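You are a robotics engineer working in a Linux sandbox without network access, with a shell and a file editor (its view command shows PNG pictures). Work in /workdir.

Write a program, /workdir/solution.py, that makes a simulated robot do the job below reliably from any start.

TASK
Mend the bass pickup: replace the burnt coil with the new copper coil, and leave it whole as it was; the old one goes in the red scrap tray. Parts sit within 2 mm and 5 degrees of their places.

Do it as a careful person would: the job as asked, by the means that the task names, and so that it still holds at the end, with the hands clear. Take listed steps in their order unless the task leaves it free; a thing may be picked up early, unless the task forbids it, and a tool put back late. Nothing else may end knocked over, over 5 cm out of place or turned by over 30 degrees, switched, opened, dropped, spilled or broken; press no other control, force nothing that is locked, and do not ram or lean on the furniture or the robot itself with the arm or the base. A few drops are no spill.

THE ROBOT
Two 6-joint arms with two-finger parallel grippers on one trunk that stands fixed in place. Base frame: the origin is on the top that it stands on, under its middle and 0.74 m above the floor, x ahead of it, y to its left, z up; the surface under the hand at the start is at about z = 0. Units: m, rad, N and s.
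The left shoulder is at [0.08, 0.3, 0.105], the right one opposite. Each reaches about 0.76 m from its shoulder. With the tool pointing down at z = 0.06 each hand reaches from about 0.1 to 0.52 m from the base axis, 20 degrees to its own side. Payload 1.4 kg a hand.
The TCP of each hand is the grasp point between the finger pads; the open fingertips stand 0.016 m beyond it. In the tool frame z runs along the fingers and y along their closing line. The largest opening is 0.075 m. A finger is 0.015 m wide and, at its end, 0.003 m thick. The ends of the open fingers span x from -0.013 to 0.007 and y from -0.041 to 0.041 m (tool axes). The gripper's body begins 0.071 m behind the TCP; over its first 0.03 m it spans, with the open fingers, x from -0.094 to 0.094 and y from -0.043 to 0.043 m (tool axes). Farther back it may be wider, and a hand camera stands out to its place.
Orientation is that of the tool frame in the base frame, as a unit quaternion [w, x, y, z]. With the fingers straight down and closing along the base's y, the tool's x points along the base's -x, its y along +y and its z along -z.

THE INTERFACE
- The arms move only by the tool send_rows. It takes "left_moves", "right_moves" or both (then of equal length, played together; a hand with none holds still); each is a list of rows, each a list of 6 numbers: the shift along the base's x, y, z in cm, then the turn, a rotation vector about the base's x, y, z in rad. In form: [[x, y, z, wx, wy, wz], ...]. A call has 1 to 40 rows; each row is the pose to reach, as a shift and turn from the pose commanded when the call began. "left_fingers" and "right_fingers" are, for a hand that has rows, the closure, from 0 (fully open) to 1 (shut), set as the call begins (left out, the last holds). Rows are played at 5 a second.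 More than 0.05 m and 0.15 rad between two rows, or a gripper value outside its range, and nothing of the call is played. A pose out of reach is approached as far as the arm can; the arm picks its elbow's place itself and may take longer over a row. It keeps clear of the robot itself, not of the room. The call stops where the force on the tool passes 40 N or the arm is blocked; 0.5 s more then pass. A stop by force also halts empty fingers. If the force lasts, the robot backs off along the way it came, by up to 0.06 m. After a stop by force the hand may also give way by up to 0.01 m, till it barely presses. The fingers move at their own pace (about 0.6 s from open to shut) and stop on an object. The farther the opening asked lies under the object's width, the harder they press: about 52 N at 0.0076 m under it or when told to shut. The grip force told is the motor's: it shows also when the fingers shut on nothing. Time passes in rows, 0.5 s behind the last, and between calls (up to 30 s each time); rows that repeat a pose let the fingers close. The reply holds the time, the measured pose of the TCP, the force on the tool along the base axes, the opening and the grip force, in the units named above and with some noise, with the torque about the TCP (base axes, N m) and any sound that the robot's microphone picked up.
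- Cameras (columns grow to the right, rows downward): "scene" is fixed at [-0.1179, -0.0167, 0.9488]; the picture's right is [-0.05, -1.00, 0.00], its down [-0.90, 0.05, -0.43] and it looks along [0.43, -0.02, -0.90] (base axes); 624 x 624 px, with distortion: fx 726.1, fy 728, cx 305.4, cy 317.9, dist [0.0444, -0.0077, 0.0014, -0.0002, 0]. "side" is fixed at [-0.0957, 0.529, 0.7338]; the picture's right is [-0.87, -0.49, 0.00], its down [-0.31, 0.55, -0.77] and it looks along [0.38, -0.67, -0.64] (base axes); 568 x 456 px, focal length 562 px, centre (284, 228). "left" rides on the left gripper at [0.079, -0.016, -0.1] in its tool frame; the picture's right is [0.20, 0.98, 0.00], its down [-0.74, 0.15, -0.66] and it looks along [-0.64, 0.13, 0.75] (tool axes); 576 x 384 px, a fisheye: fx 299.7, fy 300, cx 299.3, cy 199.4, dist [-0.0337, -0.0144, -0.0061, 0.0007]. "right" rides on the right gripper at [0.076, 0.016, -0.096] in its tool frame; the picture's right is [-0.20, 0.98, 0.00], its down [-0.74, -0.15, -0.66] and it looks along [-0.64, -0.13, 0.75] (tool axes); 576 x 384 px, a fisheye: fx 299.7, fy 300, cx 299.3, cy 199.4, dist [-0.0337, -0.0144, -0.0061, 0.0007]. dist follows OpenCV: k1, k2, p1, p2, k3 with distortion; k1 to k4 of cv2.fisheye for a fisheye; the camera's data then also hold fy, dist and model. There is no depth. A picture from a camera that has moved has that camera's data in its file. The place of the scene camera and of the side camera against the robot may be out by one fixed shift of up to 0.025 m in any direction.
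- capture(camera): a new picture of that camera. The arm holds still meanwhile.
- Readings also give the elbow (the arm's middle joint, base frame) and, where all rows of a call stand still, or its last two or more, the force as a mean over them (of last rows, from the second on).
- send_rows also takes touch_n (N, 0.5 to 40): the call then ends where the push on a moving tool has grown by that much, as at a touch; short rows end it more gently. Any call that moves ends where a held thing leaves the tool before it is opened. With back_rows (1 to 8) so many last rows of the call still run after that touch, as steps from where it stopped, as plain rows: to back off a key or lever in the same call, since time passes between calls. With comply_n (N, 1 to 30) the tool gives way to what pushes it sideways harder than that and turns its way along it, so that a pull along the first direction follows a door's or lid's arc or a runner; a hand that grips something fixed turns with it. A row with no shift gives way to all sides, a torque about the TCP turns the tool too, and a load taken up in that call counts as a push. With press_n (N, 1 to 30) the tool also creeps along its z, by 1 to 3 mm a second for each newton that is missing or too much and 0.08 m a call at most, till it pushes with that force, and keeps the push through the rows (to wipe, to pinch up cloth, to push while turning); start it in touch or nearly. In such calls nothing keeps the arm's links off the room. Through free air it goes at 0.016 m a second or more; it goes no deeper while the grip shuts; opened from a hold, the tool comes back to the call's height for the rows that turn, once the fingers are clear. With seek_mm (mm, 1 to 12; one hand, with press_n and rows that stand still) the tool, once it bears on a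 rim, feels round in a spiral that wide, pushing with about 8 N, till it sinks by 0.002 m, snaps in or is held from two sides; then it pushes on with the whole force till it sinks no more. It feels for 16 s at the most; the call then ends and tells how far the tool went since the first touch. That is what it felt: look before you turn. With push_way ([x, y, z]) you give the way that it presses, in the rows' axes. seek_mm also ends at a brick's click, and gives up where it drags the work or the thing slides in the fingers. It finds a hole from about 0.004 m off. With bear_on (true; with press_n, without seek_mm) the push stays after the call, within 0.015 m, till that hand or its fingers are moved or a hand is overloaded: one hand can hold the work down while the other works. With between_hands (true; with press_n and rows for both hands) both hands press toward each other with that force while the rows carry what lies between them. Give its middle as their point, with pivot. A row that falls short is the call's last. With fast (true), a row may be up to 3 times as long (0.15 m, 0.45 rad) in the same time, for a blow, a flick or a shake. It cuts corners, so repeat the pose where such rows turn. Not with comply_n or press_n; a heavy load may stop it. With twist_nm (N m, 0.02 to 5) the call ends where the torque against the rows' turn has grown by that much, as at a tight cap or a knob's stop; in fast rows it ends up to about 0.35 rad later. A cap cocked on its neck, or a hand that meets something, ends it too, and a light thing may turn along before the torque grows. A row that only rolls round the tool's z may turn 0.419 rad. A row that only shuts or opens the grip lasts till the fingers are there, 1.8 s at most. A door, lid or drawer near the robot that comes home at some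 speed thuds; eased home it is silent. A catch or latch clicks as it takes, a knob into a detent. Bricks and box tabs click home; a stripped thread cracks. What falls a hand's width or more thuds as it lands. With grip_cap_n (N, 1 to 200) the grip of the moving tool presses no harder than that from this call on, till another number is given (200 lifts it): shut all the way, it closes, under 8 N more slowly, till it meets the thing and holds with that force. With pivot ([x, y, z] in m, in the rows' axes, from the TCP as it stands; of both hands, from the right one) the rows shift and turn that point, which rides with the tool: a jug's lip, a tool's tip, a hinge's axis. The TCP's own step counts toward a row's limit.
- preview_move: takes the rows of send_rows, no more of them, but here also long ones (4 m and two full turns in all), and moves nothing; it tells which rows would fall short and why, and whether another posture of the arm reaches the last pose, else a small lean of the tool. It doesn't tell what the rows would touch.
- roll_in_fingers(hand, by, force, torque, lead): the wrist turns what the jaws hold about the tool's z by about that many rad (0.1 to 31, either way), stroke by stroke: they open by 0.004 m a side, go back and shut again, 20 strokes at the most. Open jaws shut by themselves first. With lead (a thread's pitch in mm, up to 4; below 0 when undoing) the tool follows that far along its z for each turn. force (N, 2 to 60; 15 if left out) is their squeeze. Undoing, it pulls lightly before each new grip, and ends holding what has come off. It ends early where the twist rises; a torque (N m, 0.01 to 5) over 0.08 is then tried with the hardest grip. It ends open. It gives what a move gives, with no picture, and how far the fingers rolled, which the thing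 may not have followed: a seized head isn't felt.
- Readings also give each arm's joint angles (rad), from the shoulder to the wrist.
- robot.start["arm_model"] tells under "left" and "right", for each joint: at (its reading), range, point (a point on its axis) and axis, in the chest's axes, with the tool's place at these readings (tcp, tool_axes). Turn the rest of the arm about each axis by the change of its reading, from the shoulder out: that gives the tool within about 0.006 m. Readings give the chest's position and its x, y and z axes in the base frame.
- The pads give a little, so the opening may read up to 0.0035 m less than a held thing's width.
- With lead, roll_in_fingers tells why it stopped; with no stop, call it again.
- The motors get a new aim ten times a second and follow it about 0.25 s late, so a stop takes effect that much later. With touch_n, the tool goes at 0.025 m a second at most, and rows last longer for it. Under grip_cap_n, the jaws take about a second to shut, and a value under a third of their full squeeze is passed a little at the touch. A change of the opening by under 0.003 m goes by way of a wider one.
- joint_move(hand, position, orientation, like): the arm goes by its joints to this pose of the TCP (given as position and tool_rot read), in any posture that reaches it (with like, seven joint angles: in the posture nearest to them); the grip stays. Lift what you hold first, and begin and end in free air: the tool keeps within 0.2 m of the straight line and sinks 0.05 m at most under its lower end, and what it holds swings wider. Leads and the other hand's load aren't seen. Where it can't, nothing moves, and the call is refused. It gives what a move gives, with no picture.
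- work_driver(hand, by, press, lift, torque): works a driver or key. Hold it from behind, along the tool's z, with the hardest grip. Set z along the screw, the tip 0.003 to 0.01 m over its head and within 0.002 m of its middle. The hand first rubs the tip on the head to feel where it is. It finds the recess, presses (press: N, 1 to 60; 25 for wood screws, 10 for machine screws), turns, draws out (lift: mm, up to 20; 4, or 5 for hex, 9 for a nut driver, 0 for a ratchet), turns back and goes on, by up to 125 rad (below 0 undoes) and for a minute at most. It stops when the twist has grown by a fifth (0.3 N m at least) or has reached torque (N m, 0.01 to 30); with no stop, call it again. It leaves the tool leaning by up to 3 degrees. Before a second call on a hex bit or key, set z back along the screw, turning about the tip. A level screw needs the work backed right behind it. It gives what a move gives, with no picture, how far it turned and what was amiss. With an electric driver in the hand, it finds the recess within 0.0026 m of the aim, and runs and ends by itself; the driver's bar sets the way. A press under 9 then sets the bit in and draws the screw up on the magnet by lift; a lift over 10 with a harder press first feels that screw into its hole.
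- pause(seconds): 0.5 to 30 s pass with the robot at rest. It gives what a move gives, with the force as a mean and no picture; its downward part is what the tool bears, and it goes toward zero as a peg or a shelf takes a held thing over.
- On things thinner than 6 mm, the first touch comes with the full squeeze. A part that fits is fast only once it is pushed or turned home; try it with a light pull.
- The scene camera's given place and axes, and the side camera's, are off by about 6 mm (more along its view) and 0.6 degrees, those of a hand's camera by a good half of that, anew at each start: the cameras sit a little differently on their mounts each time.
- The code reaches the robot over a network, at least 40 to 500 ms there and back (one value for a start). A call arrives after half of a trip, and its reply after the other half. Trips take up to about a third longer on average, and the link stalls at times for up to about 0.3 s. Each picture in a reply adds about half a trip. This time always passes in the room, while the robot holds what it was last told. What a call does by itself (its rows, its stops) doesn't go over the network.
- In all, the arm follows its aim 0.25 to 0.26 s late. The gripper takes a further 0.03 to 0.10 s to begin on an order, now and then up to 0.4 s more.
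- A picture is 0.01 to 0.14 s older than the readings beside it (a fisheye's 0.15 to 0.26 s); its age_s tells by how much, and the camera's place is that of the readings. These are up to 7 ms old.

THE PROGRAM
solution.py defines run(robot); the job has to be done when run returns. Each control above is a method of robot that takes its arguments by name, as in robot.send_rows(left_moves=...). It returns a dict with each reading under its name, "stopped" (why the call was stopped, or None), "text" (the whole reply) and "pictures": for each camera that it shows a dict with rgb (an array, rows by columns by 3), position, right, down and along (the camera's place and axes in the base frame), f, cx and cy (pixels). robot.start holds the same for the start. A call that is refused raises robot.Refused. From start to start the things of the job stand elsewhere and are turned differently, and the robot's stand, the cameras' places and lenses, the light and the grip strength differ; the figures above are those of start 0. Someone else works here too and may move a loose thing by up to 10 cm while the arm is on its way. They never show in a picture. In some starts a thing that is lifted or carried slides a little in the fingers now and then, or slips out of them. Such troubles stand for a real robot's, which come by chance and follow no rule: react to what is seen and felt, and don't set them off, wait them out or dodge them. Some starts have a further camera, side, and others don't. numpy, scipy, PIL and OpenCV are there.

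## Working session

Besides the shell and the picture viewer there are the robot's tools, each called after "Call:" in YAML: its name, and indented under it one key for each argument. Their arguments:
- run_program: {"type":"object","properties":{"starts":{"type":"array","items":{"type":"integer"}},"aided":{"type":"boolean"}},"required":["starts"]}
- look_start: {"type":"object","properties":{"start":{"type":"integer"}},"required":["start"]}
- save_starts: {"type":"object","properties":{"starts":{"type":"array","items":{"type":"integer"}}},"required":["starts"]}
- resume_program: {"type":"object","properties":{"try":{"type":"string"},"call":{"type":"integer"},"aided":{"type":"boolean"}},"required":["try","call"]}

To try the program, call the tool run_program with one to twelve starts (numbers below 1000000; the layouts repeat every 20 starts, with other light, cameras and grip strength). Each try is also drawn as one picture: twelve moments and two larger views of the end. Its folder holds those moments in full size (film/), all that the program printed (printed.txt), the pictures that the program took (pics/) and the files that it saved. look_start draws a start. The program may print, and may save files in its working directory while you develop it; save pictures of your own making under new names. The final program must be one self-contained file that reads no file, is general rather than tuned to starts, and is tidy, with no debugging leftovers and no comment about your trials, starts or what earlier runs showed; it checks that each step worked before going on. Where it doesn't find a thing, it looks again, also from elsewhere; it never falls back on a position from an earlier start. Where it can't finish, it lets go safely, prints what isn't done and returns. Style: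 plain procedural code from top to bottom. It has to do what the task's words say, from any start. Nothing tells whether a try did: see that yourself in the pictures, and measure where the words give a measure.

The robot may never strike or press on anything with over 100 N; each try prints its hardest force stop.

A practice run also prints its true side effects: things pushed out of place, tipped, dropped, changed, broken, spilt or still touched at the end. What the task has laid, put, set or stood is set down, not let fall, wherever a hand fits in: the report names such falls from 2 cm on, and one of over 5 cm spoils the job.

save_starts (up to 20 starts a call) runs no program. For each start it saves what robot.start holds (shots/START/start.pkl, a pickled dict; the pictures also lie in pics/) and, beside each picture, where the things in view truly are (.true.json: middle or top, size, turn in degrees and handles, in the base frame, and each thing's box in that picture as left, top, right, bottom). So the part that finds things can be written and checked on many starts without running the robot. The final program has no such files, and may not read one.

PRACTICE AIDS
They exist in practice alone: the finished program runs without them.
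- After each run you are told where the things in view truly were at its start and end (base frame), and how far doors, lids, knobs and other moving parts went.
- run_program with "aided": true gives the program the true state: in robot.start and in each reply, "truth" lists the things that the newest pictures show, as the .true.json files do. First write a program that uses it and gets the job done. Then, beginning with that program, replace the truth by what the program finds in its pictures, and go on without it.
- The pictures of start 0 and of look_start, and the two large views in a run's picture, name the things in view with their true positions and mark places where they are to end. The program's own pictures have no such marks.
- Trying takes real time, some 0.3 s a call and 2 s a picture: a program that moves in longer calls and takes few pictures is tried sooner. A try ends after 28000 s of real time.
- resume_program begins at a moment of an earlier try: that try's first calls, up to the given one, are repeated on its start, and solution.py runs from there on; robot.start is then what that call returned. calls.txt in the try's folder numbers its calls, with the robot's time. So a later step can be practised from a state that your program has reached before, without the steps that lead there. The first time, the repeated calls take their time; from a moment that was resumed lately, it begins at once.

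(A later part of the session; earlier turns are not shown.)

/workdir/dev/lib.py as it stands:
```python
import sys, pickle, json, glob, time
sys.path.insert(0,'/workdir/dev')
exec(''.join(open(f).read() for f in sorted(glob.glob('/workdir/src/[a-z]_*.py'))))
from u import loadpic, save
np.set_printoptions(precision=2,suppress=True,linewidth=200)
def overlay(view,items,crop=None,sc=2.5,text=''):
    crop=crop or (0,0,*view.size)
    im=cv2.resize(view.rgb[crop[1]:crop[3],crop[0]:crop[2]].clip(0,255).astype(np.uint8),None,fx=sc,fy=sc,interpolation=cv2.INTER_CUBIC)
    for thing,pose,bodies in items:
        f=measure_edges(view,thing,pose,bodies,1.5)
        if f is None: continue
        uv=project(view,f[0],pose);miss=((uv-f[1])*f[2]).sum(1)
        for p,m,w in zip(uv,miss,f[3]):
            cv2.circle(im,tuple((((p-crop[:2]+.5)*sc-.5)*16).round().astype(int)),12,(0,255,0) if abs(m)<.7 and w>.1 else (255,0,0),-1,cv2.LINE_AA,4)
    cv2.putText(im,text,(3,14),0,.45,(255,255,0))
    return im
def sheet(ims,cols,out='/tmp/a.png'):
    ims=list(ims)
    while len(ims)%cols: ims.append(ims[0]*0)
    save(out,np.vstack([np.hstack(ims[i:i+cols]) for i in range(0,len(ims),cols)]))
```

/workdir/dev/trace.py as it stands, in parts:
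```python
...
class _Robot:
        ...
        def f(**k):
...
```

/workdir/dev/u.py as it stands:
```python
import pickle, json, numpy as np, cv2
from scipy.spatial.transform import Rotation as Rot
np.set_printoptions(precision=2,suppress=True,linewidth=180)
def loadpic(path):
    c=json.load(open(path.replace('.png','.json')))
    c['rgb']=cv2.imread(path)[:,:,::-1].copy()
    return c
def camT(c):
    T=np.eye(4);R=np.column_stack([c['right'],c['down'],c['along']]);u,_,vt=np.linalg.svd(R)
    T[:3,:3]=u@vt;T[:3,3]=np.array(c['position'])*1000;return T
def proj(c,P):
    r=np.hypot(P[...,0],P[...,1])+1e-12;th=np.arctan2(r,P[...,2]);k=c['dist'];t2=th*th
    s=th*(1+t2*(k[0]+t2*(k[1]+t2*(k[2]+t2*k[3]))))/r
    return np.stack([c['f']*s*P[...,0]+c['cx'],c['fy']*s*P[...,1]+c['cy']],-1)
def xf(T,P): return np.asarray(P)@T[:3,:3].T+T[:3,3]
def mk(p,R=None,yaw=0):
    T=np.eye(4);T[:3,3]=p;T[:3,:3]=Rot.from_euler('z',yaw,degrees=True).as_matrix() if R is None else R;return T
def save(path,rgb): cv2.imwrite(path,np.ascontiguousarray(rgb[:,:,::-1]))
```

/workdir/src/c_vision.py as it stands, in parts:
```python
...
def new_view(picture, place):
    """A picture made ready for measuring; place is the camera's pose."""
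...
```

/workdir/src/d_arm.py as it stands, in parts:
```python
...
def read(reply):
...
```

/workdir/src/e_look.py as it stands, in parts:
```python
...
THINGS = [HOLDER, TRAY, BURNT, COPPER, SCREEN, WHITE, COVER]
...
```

```bash
cd /workdir; cut -c1-190 runs/009_start10/trace.txt | grep -v "mount (" | awk 'NR<=400' | grep -v " move " | head -210
```

```text
  0 > calibrate
  0  > find holder [20.   20.   20.    0.09  0.09  0.14]
  1   see holder pic 1 (267.0 -109.2 2.2 h90.7 t1.9) 77/100 35/15 46/78  
  3   see holder pic 3 (266.4 -116.9 -6.1 h88.3 t1.5) 57/99 96/99 46/90  
  5  see holder pic 5 (267.3 -118.8 -6.6 h-92.0 t1.3) 97/100 53/100  
  5  mount [  82.82   18.02 -106.49] 0.96
  7  see holder pic 7 (270.9 -121.8 -0.7 h-91.7 t0.4) 97/100 97/100  
  7  mount [  82.9    17.83 -106.52] 0.96
  9  see holder pic 9 (271.7 -119.4 0.2 h-92.1 t0.3) 97/100 97/100  
  9  mount [  82.86   17.81 -106.54] 0.98
 11  see holder pic 11 (274.1 -117.2 0.4 h-91.5 t0.2) 97/100 67/94  
 11  mount [  82.82   18.04 -106.61] 0.88
 13  see holder pic 13 (273.4 -119.4 -0.5 h-90.1 t0.7) 85/100 58/100  
 13  mount [  82.87   17.81 -106.56] 0.99
 15  see holder pic 15 (274.9 -119.0 0.1 h-90.3 t0.1) 98/100 98/100  
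 15  mount [  82.86   17.9  -106.52] 0.97
 15 > find copper coil
 16  see copper coil pic 16 (152.5 -15.3 6.5 h-108.2 t0.1) 78/92/100 38/38/56 40/39/52  true [158, -23, 6] -109.0 0
 18  see copper coil pic 18 (163.4 -25.8 0.2 h-108.7 t0.1) 72/88/100 53/53/82 58/58/82  true [158, -23, 6] -109.0 0
 18 > take_off cover
 19  fingers 46 -> 48.0
 21  see holder pic 21 (276.1 -120.7 -0.0 h-90.6 t0.1) 98/95  
 21  see cover pic 21 (276.3 -120.3 24.7 h-90.5 t0.1) 94/100 rel[-0.41 0.18 24.73 | -0.0 0.1 0.1] true [269, -115, 39] -90.0 0
 21  > pinch cover (276.1 -120.7 25.0 h-90.6 t0.1) (276.1 -120.7 25.0 h-90.6 t0.1)
 23   fingers 0 -> 26.0
 25   see cover pic 25 (275.7 -119.1 60.3 h-90.9 t0.2) 88/100 rel[-1.44 -0.43 60.33 | -0.2 0.1 -0.3] grip[-1.38 -0.09 -25.80 | -0.1 0.2 -0.2] true [269, -114, 74] -90.0 0
 25 > park cover view
 25  > free_spot view [ 276.09 -120.73] -1.6
 25  < free_spot (196.1 -120.7 0.0 h-90.9 t0.0)
 25  > set_down (196.1 -120.7 0.0 h-90.9 t0.0)
 27   see cover pic 27 (196.6 -121.5 13.3 h-91.1 t0.6) 94/100  grip[-1.29 -0.06 -25.68 | -0.0 0.1 -0.1] true [191, -118, 27] -91.0 0
 28   > let_go
 30    fingers 46 -> 46.0
 31  < set_down True
 32  see cover pic 32 (195.5 -122.9 0.8 h-91.1 t0.4) 91/99  true [190, -120, 14] -91.0 0
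 32 > take_off white coil
 33  fingers 38 -> 40.0
 35  see holder pic 35 (275.8 -120.2 -0.2 h-90.6 t0.1) 96/99  
 35  see white coil pic 35 (276.4 -119.6 36.8 h-90.6 t0.3) 95/80/100 rel[-0.62 0.67 36.97 | 0.0 -0.2 -0.0] true [269, -115, 44] -90.0 0
 35  > pinch white coil (275.7 -120.2 36.8 h-90.6 t0.1) (275.7 -120.2 36.8 h-90.6 t0.1)
 37   sway [0.81 -0.13 -0.15 | 0.0 -0.0 -0.1] F [-0.2, 0.5, -0.9]
 38   fingers 0 -> 17.2
 40   see white coil pic 40 (276.5 -117.2 57.4 h-90.5 t0.4) 94/79/61 rel[-2.99 0.81 57.62 | 0.0 -0.3 0.1] grip[-2.06 -0.15 -23.43 | -0.0 -0.3 0.3] true [271, -113, 64] -90.0 0
 40 > park white coil view
 40  > free_spot view [ 275.78 -120.2 ] -1.6
 40  < free_spot (355.8 -120.2 0.0 h-90.5 t0.0)
 40  > set_down (355.8 -120.2 0.0 h-90.5 t0.0)
 42   see white coil pic 42 (354.5 -118.8 14.6 h-90.3 t0.4) 94/80/71  grip[-2.19 -0.11 -23.55 | -0.0 -0.1 0.3] true [348, -113, 22] -90.0 1
 43   > let_go
 45    fingers 38 -> 38.4
 46  < set_down True
 47  see white coil pic 47 (355.6 -119.4 -0.9 h-90.4 t0.2) 91/80/100  true [349, -114, 7] -90.0 0
 47 > take_off steel screen
 48  fingers 41 -> 41.2
 50  see holder pic 50 (275.2 -119.7 -0.1 h-90.3 t0.2) 97/100  
 50  see steel screen pic 50 (275.6 -119.0 35.9 h-90.3 t0.5) 76/99 rel[-0.60 0.54 36.00 | 0.0 -0.4 -0.0] true [269, -115, 39] -90.0 0
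 50  > pinch steel screen (275.1 -119.6 35.9 h-90.3 t0.2) (275.1 -119.6 35.9 h-90.3 t0.2)
 52   sway [-0.35 -0.35 0.63 | -0.1 0.1 0.1] F [0.0, 0.0, -1.1]
 53   fingers 0 -> 20.4
 55   see steel screen pic 55 None 67/99  true [269, -114, 61] -90.0 0
 55   see steel screen pic 55 (275.7 -116.3 53.4 h-90.8 t2.3) 68/99 68/99 67/100 52/100 rel[-3.32 0.67 53.53 | 0.1 2.4 -0.4] grip[-2.37 0.26 -22.91 | 0.1 2.5 -0.6] true [269, -114, 61] -90.0
 55 > park steel screen view
 55  > free_spot view [ 275.16 -119.69] -1.6
 55  < free_spot (410.2 -119.7 0.0 h-90.8 t0.0)
 55  > set_down (410.2 -119.7 0.0 h-90.8 t0.0)
 57   see steel screen pic 57 (409.9 -119.7 15.3 h-90.1 t1.2) 80/100  grip[-1.70 0.28 -21.03 | -0.2 1.0 -0.2] true [403, -113, 22] -90.0 2
 58   > let_go
 60    fingers 41 -> 40.4
 61  < set_down True
 62  see steel screen pic 62 (410.4 -119.3 -1.8 h-90.6 t0.3) 64/100  true [404, -113, 4] -90.0 0
 62 > find scrap tray
 63  see scrap tray pic 63 None 30/0 39/2 13/38  true [284, -275, 13] 0.0 0
 65  see scrap tray pic 65 (284.2 -280.1 -0.3 h-0.2 t0.2) 81/100 58/80 44/50  true [284, -275, 13] 0.0 0
 67  see scrap tray pic 67 (264.9 -280.1 -1.2 h-0.7 t0.3) 80/100 84/90 52/98  true [284, -275, 13] 0.0 0
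 67 > take_off burnt coil
 68  fingers 41 -> 40.4
 70  see holder pic 70 (274.6 -119.2 -0.3 h-90.2 t0.1) 96/100  
 70  see burnt coil pic 70 (275.5 -119.0 25.3 h-90.2 t0.1) 69/65/98 rel[-0.13 0.91 25.57 | -0.0 0.0 0.0] true [269, -115, 31] -90.0 0
 70  > pinch burnt coil (274.6 -119.2 24.7 h-90.2 t0.1) (274.6 -119.2 24.7 h-90.2 t0.1)
 72   fingers 0 -> 20.0
 74   see burnt coil pic 74 (275.0 -117.6 59.4 h-90.4 t0.7) 73/63/99 rel[-1.53 0.44 59.68 | 0.2 0.6 -0.2] grip[-0.84 -0.16 -18.99 | 0.0 0.6 0.0] true [269, -114, 66] -90.0 0
 74 > set_down (264.9 -280.1 4.0 h179.3 t0.0)
 76  see burnt coil pic 76 (260.6 -278.9 19.9 h179.4 t5.2) 79/70/99  grip[-0.76 -0.03 -19.33 | -0.0 -3.1 0.2] true [256, -274, 28] 180.0 6
 77  > let_go
 79   fingers 41 -> 40.8
 80 < set_down True
 81 see burnt coil pic 81 None 30/30/93  true [256, -274, 21] 180.0 16
 81 > take_up copper coil
 82  fingers 41 -> 40.8
 85  see copper coil pic 85 (162.9 -25.2 -0.2 h-108.6 t0.4) 86/73/100  true [158, -23, 6] -109.0 0
 86  > pinch copper coil (162.9 -25.2 -0.2 h-108.6 t0.4) (162.9 -25.2 -0.2 h-108.6 t0.4)
 88   fingers 0 -> 20.0
 90   see copper coil pic 90 (165.3 -25.4 22.7 h-108.7 t0.2) 89/78/100  grip[-1.56 -0.04 -20.39 | -0.1 0.3 0.1] true [159, -23, 28] -108.0 0
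 90 > put_on copper coil
 91  > line_up copper coil 55.0
 92   see holder pic 92 (276.4 -120.3 -0.2 h-90.6 t0.1) 92/100  
 92   see copper coil pic 92 (276.5 -119.1 55.7 h-90.4 t0.6) 89/81/100 rel[-1.16 0.17 55.88 | 0.5 -0.1 0.2] grip[-1.43 -0.04 -20.20 | -0.0 0.1 -0.0] true [269, -115, 62] -90.0 0
 93   sway [-0.86 1.11 -0.85 | 0.3 -0.1 -0.1] F [-0.1, 1.0, 0.0]
 94   sway [0.28 -0.06 0.52 | -0.0 0.2 -0.0] F [1.2, 0.8, -0.8]
 95   sway [-0.24 -0.37 -0.30 | -0.1 -0.0 -0.0] F [-0.5, -0.2, -1.0]
 96   see holder pic 96 (275.5 -120.2 0.0 h-90.6 t0.1) 92/100  
 96   see copper coil pic 96 (275.9 -119.9 54.4 h-90.6 t0.1) 86/78/100 rel[-0.25 0.45 54.40 | -0.2 -0.0 -0.0] grip[-1.50 -0.05 -20.31 | -0.1 0.2 0.0] true [269, -116, 61] -90.0 1
 96  < line_up True
 97  sway [-0.56 0.18 0.33 | 0.0 0.3 0.1] F [0.4, -1.3, -1.2]
 98  sway [-1.04 0.05 1.03 | -0.1 0.5 0.3] F [0.4, 0.2, -0.9]
 99  sway [-1.01 0.30 1.93 | 0.0 0.3 0.1] F [1.2, 0.7, 0.6]
100  see holder pic 100 (275.3 -119.5 0.1 h-90.5 t0.1) 88/100  
100  see copper coil pic 100 (275.8 -120.1 25.6 h-90.6 t0.7) 70/63/98 rel[0.61 0.47 25.46 | 0.2 -0.6 -0.0] grip[-0.46 -0.07 -18.70 | 0.1 -0.8 -0.0] true [269, -115, 31] -90.0 0
100  > let_go
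102   fingers 41 -> 40.8
104  see holder pic 104 (275.6 -120.2 0.3 h-90.6 t0.1) 95/100  
104  see copper coil pic 104 (276.4 -120.7 26.2 h-90.6 t0.2) 77/70/100 rel[0.51 0.89 25.91 | 0.1 0.0 -0.1] true [269, -115, 31] -90.0 0
104 < put_on True
104 > take_up steel screen
105  fingers 41 -> 40.8
108  see steel screen pic 108 None 1/100  true [425, -16, 4] -90.0 0
108  see steel screen pic 108 (433.3 -20.7 -3.2 h89.6 t0.4) 74/100 34/100 28/100  true [425, -16, 4] -90.0 0
111  see steel screen pic 111 None 63/100  true [425, -16, 4] -90.0 0
111  see steel screen pic 111 (430.8 -20.9 -2.6 h89.7 t0.4) 63/100 10/99 19/97  true [425, -16, 4] -90.0 0
112  > pinch steel screen (430.8 -20.9 -2.6 h-90.3 t0.4) (430.8 -20.9 -2.6 h-90.3 t0.4)
114   sway [1.66 0.05 -0.37 | 0.0 -0.0 -0.2] F [1.5, 2.1, 0.6]
115   sway [-1.45 2.33 5.03 | 0.7 0.4 0.1] F [-1.0, -1.7, 0.0]
116   sway [-0.56 1.04 1.36 | 0.2 0.3 0.1] F [-0.4, 0.1, 0.7]
117   fingers 0 -> 20.8
119   see steel screen pic 119 (431.5 -20.0 20.4 h-90.4 t0.2) 74/91  grip[0.43 0.03 -17.93 | -0.1 0.2 -0.2] true [426, -15, 25] -90.0 0
119 > put_on steel screen
120  > line_up steel screen 55.0
121   see holder pic 121 (274.8 -119.1 -0.3 h-90.4 t0.1) 95/100  
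121   see steel screen pic 121 (273.7 -121.1 52.7 h-91.0 t0.5) 71/99 rel[2.00 -1.03 52.91 | -0.5 -0.2 -0.6] grip[0.49 -0.02 -18.14 | -0.0 0.4 -0.8] true [268, -118, 57] -90.0 0
122   sway [1.18 -0.99 -2.69 | -0.4 -0.4 -0.2] F [0.3, 1.1, 0.2]
123   sway [-0.13 -0.78 -1.56 | -0.3 -0.1 -0.2] F [-0.1, -1.0, -1.0]
124   sway [-0.42 -0.17 0.17 | -0.1 0.1 0.2] F [-0.3, -1.0, -2.2]
125   see holder pic 125 (275.5 -120.0 0.1 h-90.5 t0.1) 94/100  
125   see steel screen pic 125 None 68/99  true [268, -114, 59] -89.0 0
125   see steel screen pic 125 (274.6 -117.3 52.2 h-90.0 t2.2) 71/99 67/99 57/99 43/99 rel[-2.67 -0.84 52.11 | -0.0 2.2 0.5] grip[-0.89 0.07 -20.83 | 0.1 2.6 -0.6] true [268, -114, 59] -89.0
126   sway [-1.59 -0.42 -0.98 | -0.0 0.3 0.4] F [0.1, -1.6, -1.0]
127   sway [0.28 0.98 2.18 | 0.3 -0.0 -0.1] F [-0.9, -0.3, -0.5]
128   sway [0.67 -0.32 -0.49 | -0.1 -0.1 -0.1] F [-0.8, 0.5, -0.5]
129   see holder pic 129 (275.5 -120.2 0.4 h-90.6 t0.1) 95/100  
129   see steel screen pic 129 None 66/99  true [268, -117, 62] -90.0 2
129   see steel screen pic 129 (274.9 -120.8 55.0 h-90.6 t0.4) 66/99 66/99 49/99 65/99 rel[0.70 -0.45 54.64 | -0.1 -0.3 -0.0] grip[-0.73 -0.01 -20.49 | 0.1 2.3 -0.6] true [268, -117, 62] -90
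130   sway [0.31 -0.32 0.47 | 0.1 -0.0 0.0] F [-0.6, -0.8, -0.7]
131   sway [0.29 -0.02 -0.36 | -0.0 -0.2 -0.0] F [-1.0, -1.0, -0.3]
132   see holder pic 132 (275.4 -120.4 0.2 h-90.6 t0.1) 94/100  
132   see steel screen pic 132 None 64/100  true [269, -117, 62] -90.0 2
132   see steel screen pic 132 (275.7 -119.7 53.1 h-90.3 t1.2) 65/100 63/100 57/100 48/100 rel[-0.68 0.39 52.89 | -0.2 1.3 0.4] grip[-1.65 0.37 -22.39 | -0.1 3.8 -0.2] true [269, -117, 62] -
133   sway [-0.41 0.34 -1.44 | -0.2 0.1 -0.0] F [1.2, 0.1, -0.8]
134   sway [-0.67 0.24 1.13 | 0.1 0.1 0.1] F [-0.4, 0.3, -0.6]
135   sway [0.33 -0.26 -0.53 | 0.2 0.0 -0.0] F [-0.8, 0.3, -0.9]
136   see holder pic 136 (275.4 -120.8 0.0 h-90.6 t0.2) 96/100  
136   see steel screen pic 136 None 63/100  true [268, -117, 63] -90.0 3
136   see steel screen pic 136 (274.9 -121.3 56.0 h-91.2 t1.1) 63/100 63/99 47/100 63/100 rel[0.66 -0.35 56.00 | 0.2 -0.9 -0.6] grip[-1.00 0.17 -21.07 | -0.0 2.9 -0.7] true [268, -117, 63] -
137   sway [0.50 0.50 0.91 | 0.2 -0.1 -0.0] F [-0.1, 0.2, 0.8]
138   sway [-1.57 0.00 -0.13 | -0.2 0.1 0.2] F [0.7, -0.1, -0.5]
139   sway [0.35 -0.20 -0.43 | -0.2 0.1 -0.1] F [-0.3, -0.4, -0.6]
139  < line_up True
140  sway [0.79 -0.72 2.70 | 0.2 0.2 -0.0] F [-0.7, -1.1, 0.9]
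141  see holder pic 141 (275.3 -120.0 -0.0 h-90.6 t0.1) 94/100  
141  see steel screen pic 141 (274.7 -121.4 50.5 h-90.6 t0.4) 74/100 rel[1.49 -0.61 50.54 | 0.3 -0.2 0.1] grip[-0.70 0.17 -20.31 | 0.0 2.5 -0.7] true [268, -118, 57] -90.0 2
142  > line_up steel screen 55.0
143   see holder pic 143 (275.1 -120.8 -0.1 h-90.7 t0.2) 96/100  
143   see steel screen pic 143 None 66/99  true [268, -118, 61] -90.0 2
143   see steel screen pic 143 (273.7 -123.4 58.1 h-90.0 t3.4) 65/99 75/99 50/99 64/99 rel[2.79 -1.23 58.12 | -0.3 -3.2 0.7] grip[1.17 -0.36 -16.62 | -0.1 -0.5 -0.0] true [268, -118, 61] -90
144   sway [1.58 -0.25 0.14 | 0.2 -0.5 -0.2] F [-0.9, 0.1, -1.6]
145   sway [-0.73 0.13 0.51 | 0.1 0.1 0.1] F [0.1, 0.1, -1.0]
146   sway [-0.51 0.04 0.30 | -0.0 0.4 -0.0] F [0.1, 0.5, -0.3]
147   see holder pic 147 (276.0 -120.0 -0.0 h-90.6 t0.1) 95/100  
147   see steel screen pic 147 None 69/99  true [268, -115, 58] -90.0 1
147   see steel screen pic 147 (275.3 -119.8 54.9 h-91.0 t0.6) 69/99 66/99 57/99 59/99 rel[-0.15 -0.58 54.91 | 0.2 0.5 -0.3] grip[0.97 -0.02 -16.98 | 0.1 -0.2 -0.3] true [268, -115, 58] -90.
148   sway [1.71 -1.12 -1.73 | -0.3 -0.1 0.1] F [0.0, -0.1, -1.6]
149   sway [-0.63 0.86 0.69 | 0.0 0.0 -0.0] F [-0.5, -0.2, -0.3]
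150   sway [-0.53 -0.04 0.61 | 0.1 0.1 -0.0] F [-0.6, -1.1, -1.2]
151   see holder pic 151 (275.2 -119.9 0.1 h-90.5 t0.1) 94/100  
151   see steel screen pic 151 (276.0 -119.1 55.2 h-90.5 t0.4) 70/98 rel[-0.66 0.96 55.08 | 0.1 0.4 -0.0] grip[0.74 0.07 -17.39 | 0.1 0.0 -0.2] true [270, -115, 59] -90.0 1
152   sway [-0.23 1.34 0.27 | 0.0 0.0 -0.0] F [-0.4, 0.0, -0.8]
153   sway [0.34 -1.07 -0.53 | 0.0 -0.1 0.1] F [0.5, -0.3, -0.5]
154   sway [-0.75 0.83 0.49 | 0.2 0.0 -0.0] F [0.7, 0.9, -0.5]
155   see holder pic 155 (275.5 -119.9 0.2 h-90.5 t0.1) 95/100  
155   see steel screen pic 155 None 68/99  true [269, -115, 59] -90.0 0
155   see steel screen pic 155 (275.9 -119.1 55.7 h-90.5 t0.3) 68/99 63/99 59/99 65/99 rel[-0.76 0.49 55.47 | 0.2 -0.1 -0.0] grip[0.78 0.05 -17.25 | 0.1 -0.0 -0.2] true [269, -115, 59] -90.0
156   sway [-0.37 -0.75 0.24 | -0.1 0.0 -0.0] F [-0.1, -1.0, 0.3]
157   sway [-0.05 0.24 -0.64 | 0.1 0.0 -0.2] F [0.1, 1.0, 0.1]
158   sway [0.44 -0.35 -0.14 | 0.0 -0.1 0.1] F [-1.5, -1.5, -1.3]
159   see holder pic 159 (275.2 -120.4 -0.1 h-90.5 t0.1) 95/100  
159   see steel screen pic 159 None 66/98  true [269, -116, 59] -90.0 1
159   see steel screen pic 159 (275.3 -119.4 53.2 h-90.2 t1.4) 66/99 61/99 55/99 53/99 rel[-0.88 0.18 53.22 | -0.2 1.4 0.3] grip[-0.09 0.25 -19.19 | -0.1 1.4 -0.0] true [269, -116, 59] -90.0
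160   sway [-0.17 -0.67 -0.51 | -0.3 0.1 0.1] F [-1.8, -1.6, -1.3]
161   sway [0.18 1.14 0.81 | -0.0 0.1 -0.0] F [-1.1, -0.4, -0.6]
162   sway [0.96 -0.06 0.20 | -0.0 -0.0 0.0] F [-1.1, -0.4, -0.8]
162  < line_up True
163  sway [-1.56 0.09 1.28 | 0.2 0.1 -0.0] F [-0.4, 0.7, -0.5]
164  sway [-1.53 0.64 1.69 | 0.3 0.2 -0.0] F [-0.4, -0.2, 0.2]
165  see holder pic 165 (275.5 -119.9 0.3 h-90.6 t0.1) 93/100  
165  see steel screen pic 165 None 65/76  true [269, -115, 40] -90.0 1
165  see steel screen pic 165 (275.6 -119.7 36.9 h-91.1 t1.4) 65/76 59/76 57/79 52/79 rel[-0.15 0.21 36.60 | 0.5 -1.3 -0.5] grip[0.98 0.05 -16.91 | 0.1 0.0 -0.5] true [269, -115, 40] -90.0 1
165  > let_go
167   fingers 41 -> 40.8
169  see holder pic 169 (274.7 -119.5 0.3 h-90.4 t0.2) 96/100  
169  see steel screen pic 169 (274.6 -118.1 33.5 h-90.4 t2.0) 83/97 rel[-1.37 0.00 33.20 | 0.1 2.0 -0.0] true [269, -115, 40] -90.0 0
169 < put_on True
169 > take_up white coil
170  fingers 38 -> 37.6
173  see white coil pic 173 (354.8 -120.1 -1.3 h-90.4 t0.1) 93/82/100  true [349, -114, 7] -90.0 0
174  > pinch white coil (354.8 -120.1 -1.3 h-90.4 t0.1) (354.8 -120.1 -1.3 h-90.4 t0.1)
176   fingers 0 -> 17.2
178   see white coil pic 178 (353.8 -119.4 23.6 h-90.3 t0.2) 94/79/69  grip[-0.58 -0.07 -22.53 | -0.0 -0.2 0.1] true [347, -114, 30] -90.0 0
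178 > put_on white coil
179  > line_up white coil 55.0
180   see holder pic 180 (275.2 -119.0 -0.0 h-90.3 t0.1) 96/100  
180   see white coil pic 180 (273.4 -118.1 56.2 h-90.2 t0.3) 96/80/56 rel[-0.91 -1.65 56.25 | 0.2 0.1 0.0] grip[-0.57 -0.08 -22.56 | -0.1 -0.2 0.1] true [267, -114, 63] -90.0 0
```

View /workdir/runs/009_start10/film.png

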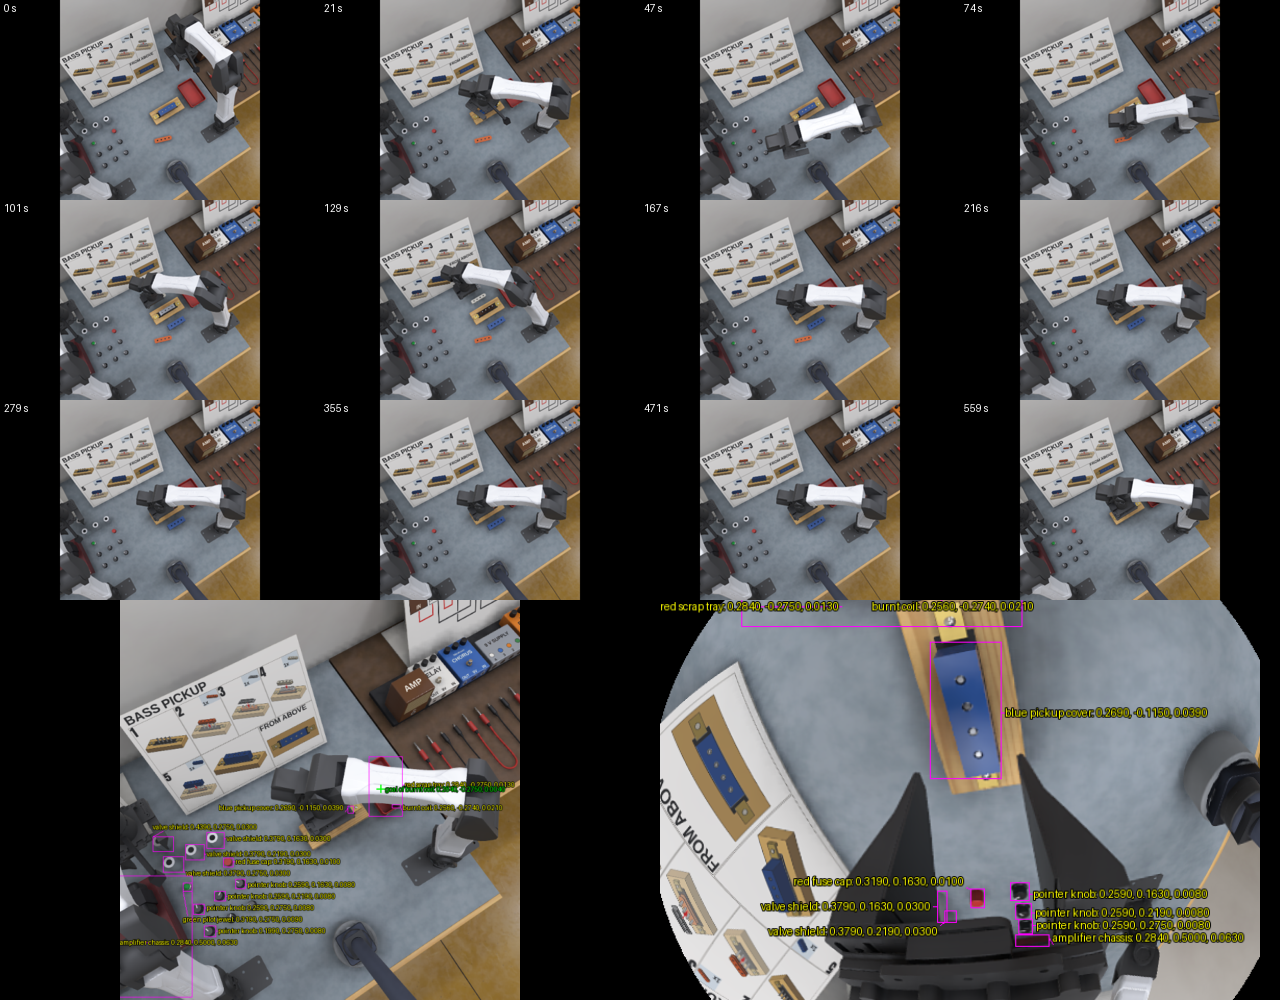

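```bash
cd /workdir && cut -c1-170 runs/009_start10/trace.txt | awk '$1>=180' | grep -v "move\|see holder"; cat > dev/show.py <<'EOF'
# show.py run out cols scale crop(x0,y0,x1,y1) pic[:thing] ...   overlays the logged fits (refit=1 refits with current models)
import sys,os
exec(open('/workdir/dev/lib.py').read())
def load(run):
    return pickle.load(open(f'{run}/trace.pkl','rb'))
def viewof(run,f):
    c=loadpic(f"{run}/pics/{f['pic'][0]:03d}_{f['pic'][1]}.png");v=new_view(c,f['place']);v.hidden=f['hidden'];return v
TH={t.name:t for t in THINGS}
if __name__=='__main__':
    run=glob.glob(f'/workdir/runs/{sys.argv[1]}')[0];F=load(run);ims=[];crop=tuple(map(int,sys.argv[4].split(',')))
    for a in sys.argv[5:]:
        n,_,th=a.partition(':');fs={f['thing']:f for f in F if f['pic'][0]==int(n) and th in f['thing']}
        if not fs: fs={None:[f for f in F if f['pic'][0]==int(n)][0]}
        v=viewof(run,list(fs.values())[0])
        items=[(TH[k],f['pose'] if f['pose'] is not None else f['guesses'][0],f['bodies']) for k,f in fs.items() if k and (f['pose'] is not None or f['guesses'])]
        ims.append(overlay(v,items,crop,float(sys.argv[3]),a))
    sheet(ims,int(sys.argv[2]))
EOF
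python3 dev/show.py 009_start10 4 3.6 225,50,345,290 55:screen 136:screen 111:screen 169:screen
```

```text
180   see white coil pic 180 (273.4 -118.1 56.2 h-90.2 t0.3) 96/80/56 rel[-0.91 -1.65 56.25 | 0.2 0.1 0.0] grip[-0.57 -0.08 -22.56 | -0.1 -0.2 0.1] true [267, -114, 63] -
181   sway [-0.88 -0.92 -0.76 | 0.2 -0.2 0.0] F [0.6, 0.7, -0.9]
182   sway [-0.24 0.49 0.35 | 0.2 0.1 -0.1] F [-0.3, 0.9, -0.6]
183   sway [-0.15 0.39 0.24 | 0.1 -0.0 0.2] F [0.9, 0.0, -0.2]
184   see white coil pic 184 (275.5 -118.8 55.2 h-90.1 t0.2) 95/80/57 rel[-1.25 0.15 55.13 | 0.1 0.0 0.5] grip[-0.62 -0.07 -22.62 | -0.1 -0.2 0.1] true [269, -114, 62] -9
185   sway [-0.22 0.14 -0.19 | -0.0 -0.1 0.1] F [-0.5, 0.5, -0.1]
186   see white coil pic 186 (275.4 -119.9 54.9 h-90.5 t0.2) 95/81/57 rel[0.03 0.01 54.78 | -0.0 -0.1 0.0] grip[-0.58 -0.09 -22.56 | -0.0 -0.2 0.1] true [269, -115, 62] -
186  < line_up True
187  sway [0.42 0.29 0.58 | -0.0 -0.1 -0.2] F [0.0, 0.6, 0.1]
188  sway [-0.06 0.65 2.79 | 0.1 0.3 -0.3] F [0.2, 0.4, 0.5]
189  see white coil pic 189 None 90/77/57  true [269, -115, 44] -90.0 0
189  see white coil pic 189 (276.1 -120.0 37.3 h-91.0 t0.3) 90/77/57 53/61/56 30/30/58 51/46/55 rel[-0.07 0.50 37.23 | 0.1 -0.1 -0.3] grip[-0.28 -0.11 -22.21 | -0.0 -0.7 
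189  > let_go
191   fingers 38 -> 38.4
193  see white coil pic 193 (276.3 -120.3 37.5 h-91.0 t0.4) 94/82/100 rel[-0.04 0.59 37.14 | 0.1 -0.3 -0.2] true [269, -115, 44] -90.0 0
193 < put_on True
193 > take_up cover
194  fingers 46 -> 46.4
197  see cover pic 197 (195.3 -123.1 0.0 h-91.0 t0.4) 97/99  true [190, -120, 14] -91.0 0
198  > pinch cover (195.3 -123.1 0.0 h-91.0 t0.4) (195.3 -123.1 0.0 h-91.0 t0.4)
200   sway [0.82 0.23 1.07 | -0.0 0.2 -0.2] F [-0.5, -0.1, -0.3]
201   fingers 0 -> 26.0
203   see cover pic 203 (194.7 -122.2 24.6 h-90.8 t0.3) 92/100  grip[-1.26 -0.06 -28.56 | -0.0 -0.1 0.1] true [189, -119, 38] -90.0 0
203 > put_on cover
204  > line_up cover 55.0
205   see cover pic 205 (275.7 -119.9 56.0 h-90.8 t0.0) 93/100 rel[-0.45 -0.63 55.96 | 0.0 0.0 -0.2] grip[-1.36 -0.08 -28.67 | 0.0 0.0 0.0] true [268, -115, 70] -90.0 0
206   sway [-0.53 0.66 -0.74 | -0.1 0.1 0.1] F [-1.0, 0.6, -0.7]
207   sway [-0.24 0.16 0.80 | 0.3 0.1 -0.0] F [-0.2, -1.1, -0.5]
208   sway [-0.53 -0.04 -0.46 | -0.2 -0.1 -0.0] F [1.6, 1.0, 0.4]
209   see cover pic 209 (276.2 -119.8 54.4 h-90.6 t0.3) 85/100 rel[0.04 1.09 54.20 | -0.4 -0.1 -0.2] grip[-1.42 -0.07 -28.78 | -0.1 0.1 0.1] true [270, -115, 68] -90.0 0
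210   sway [0.38 0.21 0.06 | -0.1 0.1 0.0] F [-0.1, -0.2, -0.9]
211   sway [-0.05 0.10 -0.22 | 0.1 -0.1 0.2] F [0.5, 0.9, -1.0]
212   see cover pic 212 (275.2 -119.8 55.0 h-90.3 t0.3) 92/100 rel[0.13 0.05 54.99 | 0.2 -0.0 0.1] grip[-1.43 -0.07 -28.77 | -0.1 0.1 0.0] true [269, -116, 69] -90.0 0
212  < line_up True
213  sway [0.12 -0.66 -0.53 | 0.1 0.0 -0.1] F [-0.2, 0.1, -1.3]
214  sway [-0.58 0.00 0.56 | 0.1 -0.1 -0.2] F [-0.9, -1.4, -0.6]
215  sway [-0.17 0.35 2.41 | 0.3 0.3 -0.1] F [-0.2, 0.3, 1.5]
216  see cover pic 216 (275.7 -119.6 24.6 h-90.5 t0.3) 93/100 rel[-0.38 0.25 24.67 | 0.3 -0.1 0.1] grip[-1.22 -0.13 -28.61 | -0.2 -0.2 0.0] true [269, -115, 39] -90.0 0
216  > let_go
218   fingers 46 -> 46.0
220  see cover pic 220 (275.5 -119.8 25.7 h-90.4 t0.2) 91/100 rel[-0.22 0.13 24.95 | 0.1 -0.1 0.1] true [269, -115, 39] -90.0 0
220 < put_on True
221 offsets [  0.     3.04  -0.3  -20.94  29.51 -27.1 ] play [ 7.55 19.1  17.99 13.61 13.33 12.61] mount [  82.87   17.86 -106.53]Traceback (most recent call last):
  File "/workdir/dev/show.py", line 14, in <module>
    v=viewof(run,list(fs.values())[0])
  File "/workdir/dev/show.py", line 7, in viewof
    c=loadpic(f"{run}/pics/{f['pic'][0]:03d}_{f['pic'][1]}.png");v=new_view(c,f['place']);v.hidden=f['hidden'];return v
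  File "/workdir/dev/u.py", line 5, in loadpic
    c=json.load(open(path.replace('.png','.json')))
                ~~~~^^^^^^^^^^^^^^^^^^^^^^^^^^^^^^
FileNotFoundError: [Errno 2] No such file or directory: '/workdir/runs/009_start10/pics/055_right.json'
```

View /tmp/a.png

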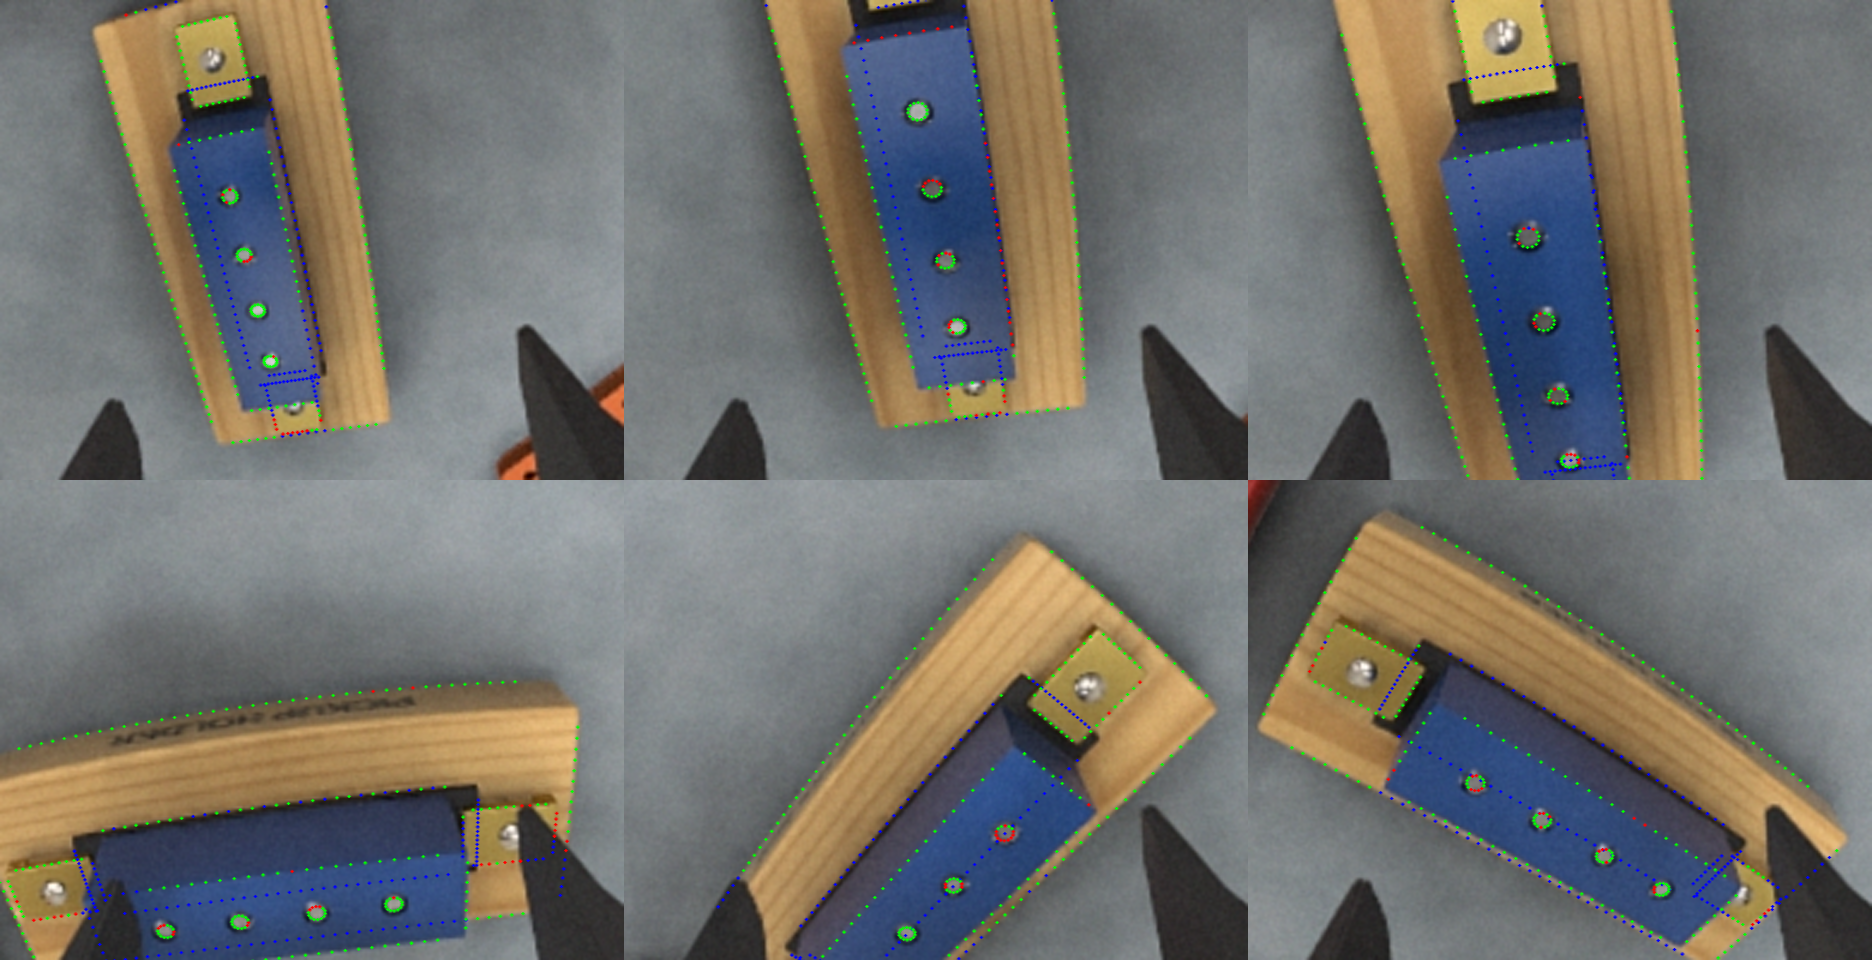

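```bash
cd /workdir && ls runs/009_start10/pics | grep png | tr '\n' ' '; head -8 runs/009_start10/calls.txt; du -sh runs/009_start10; df -h /workdir | tail -1
```

```text
000_left.png 000_right.png 000_scene.png 000_side.png 001_scene.png 004_right.png 006_right.png 009_right.png 012_right.png 015_right.png 018_right.png 021_right.png 022_scene.png 025_right.png 029_right.png 034_right.png 037_right.png 043_right.png 047_right.png 054_right.png 056_right.png 062_right.png 066_right.png 073_right.png 076_right.png 082_right.png 083_scene.png 085_right.png 088_right.png 092_right.png 096_right.png 099_right.png 105_right.png 110_right.png 115_right.png 118_right.png 123_right.png 128_right.png 132_right.png 137_right.png 140_right.png 149_right.png 152_right.png 156_right.png 161_right.png 165_right.png 169_right.png 175_right.png 177_right.png 182_right.png 187_right.png 191_right.png 196_right.png 203_right.png 207_right.png 211_right.png 217_right.png 219_right.png 223_right.png 226_right.png 229_right.png 233_right.png 237_right.png 244_right.png 246_right.png 251_right.png 254_right.png 258_right.png 263_right.png 1 0.3 s capture
2 6.4 s send_rows
3 6.8 s capture
4 10.1 s send_rows
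5 10.7 s capture
6 14.6 s send_rows
7 15.1 s capture
8 21.3 s send_rows
25M	runs/009_start10
/dev/vda        252G  1.8G   80G   3% /
```

```bash
cd /workdir && python3 - <<'EOF'
p='dev/show.py';s=open(p).read()
s=s.replace('''def viewof(run,f):
    c=loadpic(f"{run}/pics/{f['pic'][0]:03d}_{f['pic'][1]}.png");''','''def picpath(run,n):
    caps=[int(l.split()[0]) for l in open(run+'/calls.txt') if 'capture' in l]
    return sorted(p for p in glob.glob(run+'/pics/*.png') if '/000_' not in p)[caps.index(n)]
def viewof(run,f):
    c=loadpic(picpath(run,f['pic'][0]));''')
s=s.replace("items=[","items=[] if os.environ.get('RAW') else [")
open(p,'w').write(s)
EOF
RAW=1 python3 dev/show.py 009_start10 4 3.6 225,50,345,290 55:screen 136:screen 111:screen 169:screen; cp /tmp/a.png /tmp/b.png;  python3 dev/show.py 009_start10 4 3.6 225,50,345,290 55:screen 136:screen 111:screen 169:screen
```

```text
(no output)
```

View /tmp/a.png

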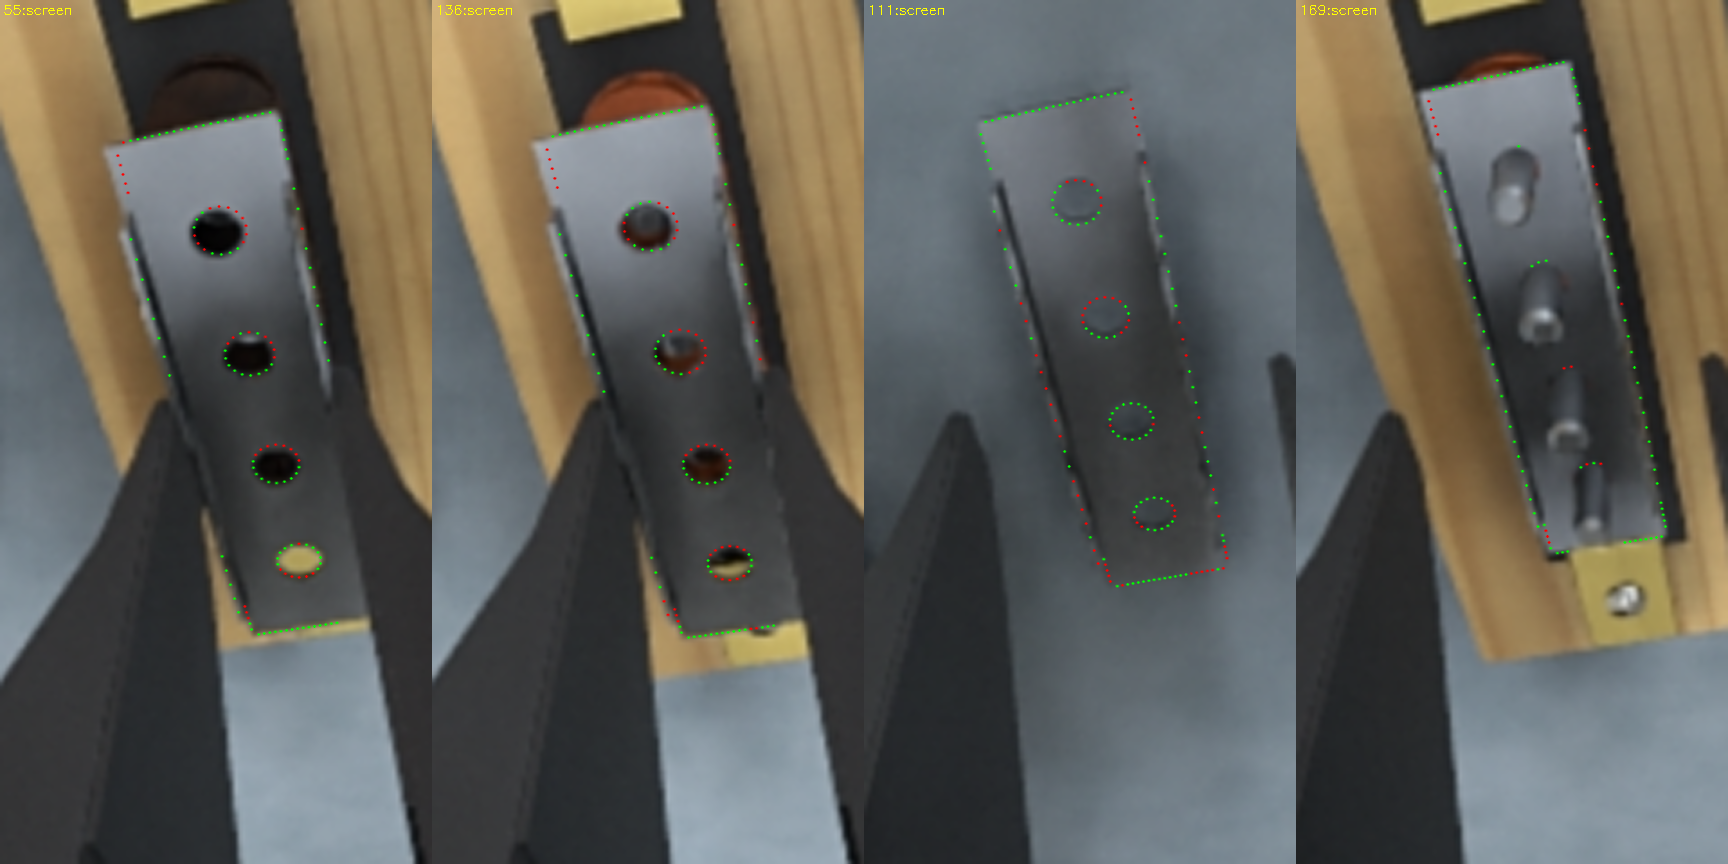

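```bash
cd /workdir && python3 dev/show.py 009_start10 3 1.7 110,0,470,330 65:tray 67:tray 81:burnt
```

```text
(no output)
```

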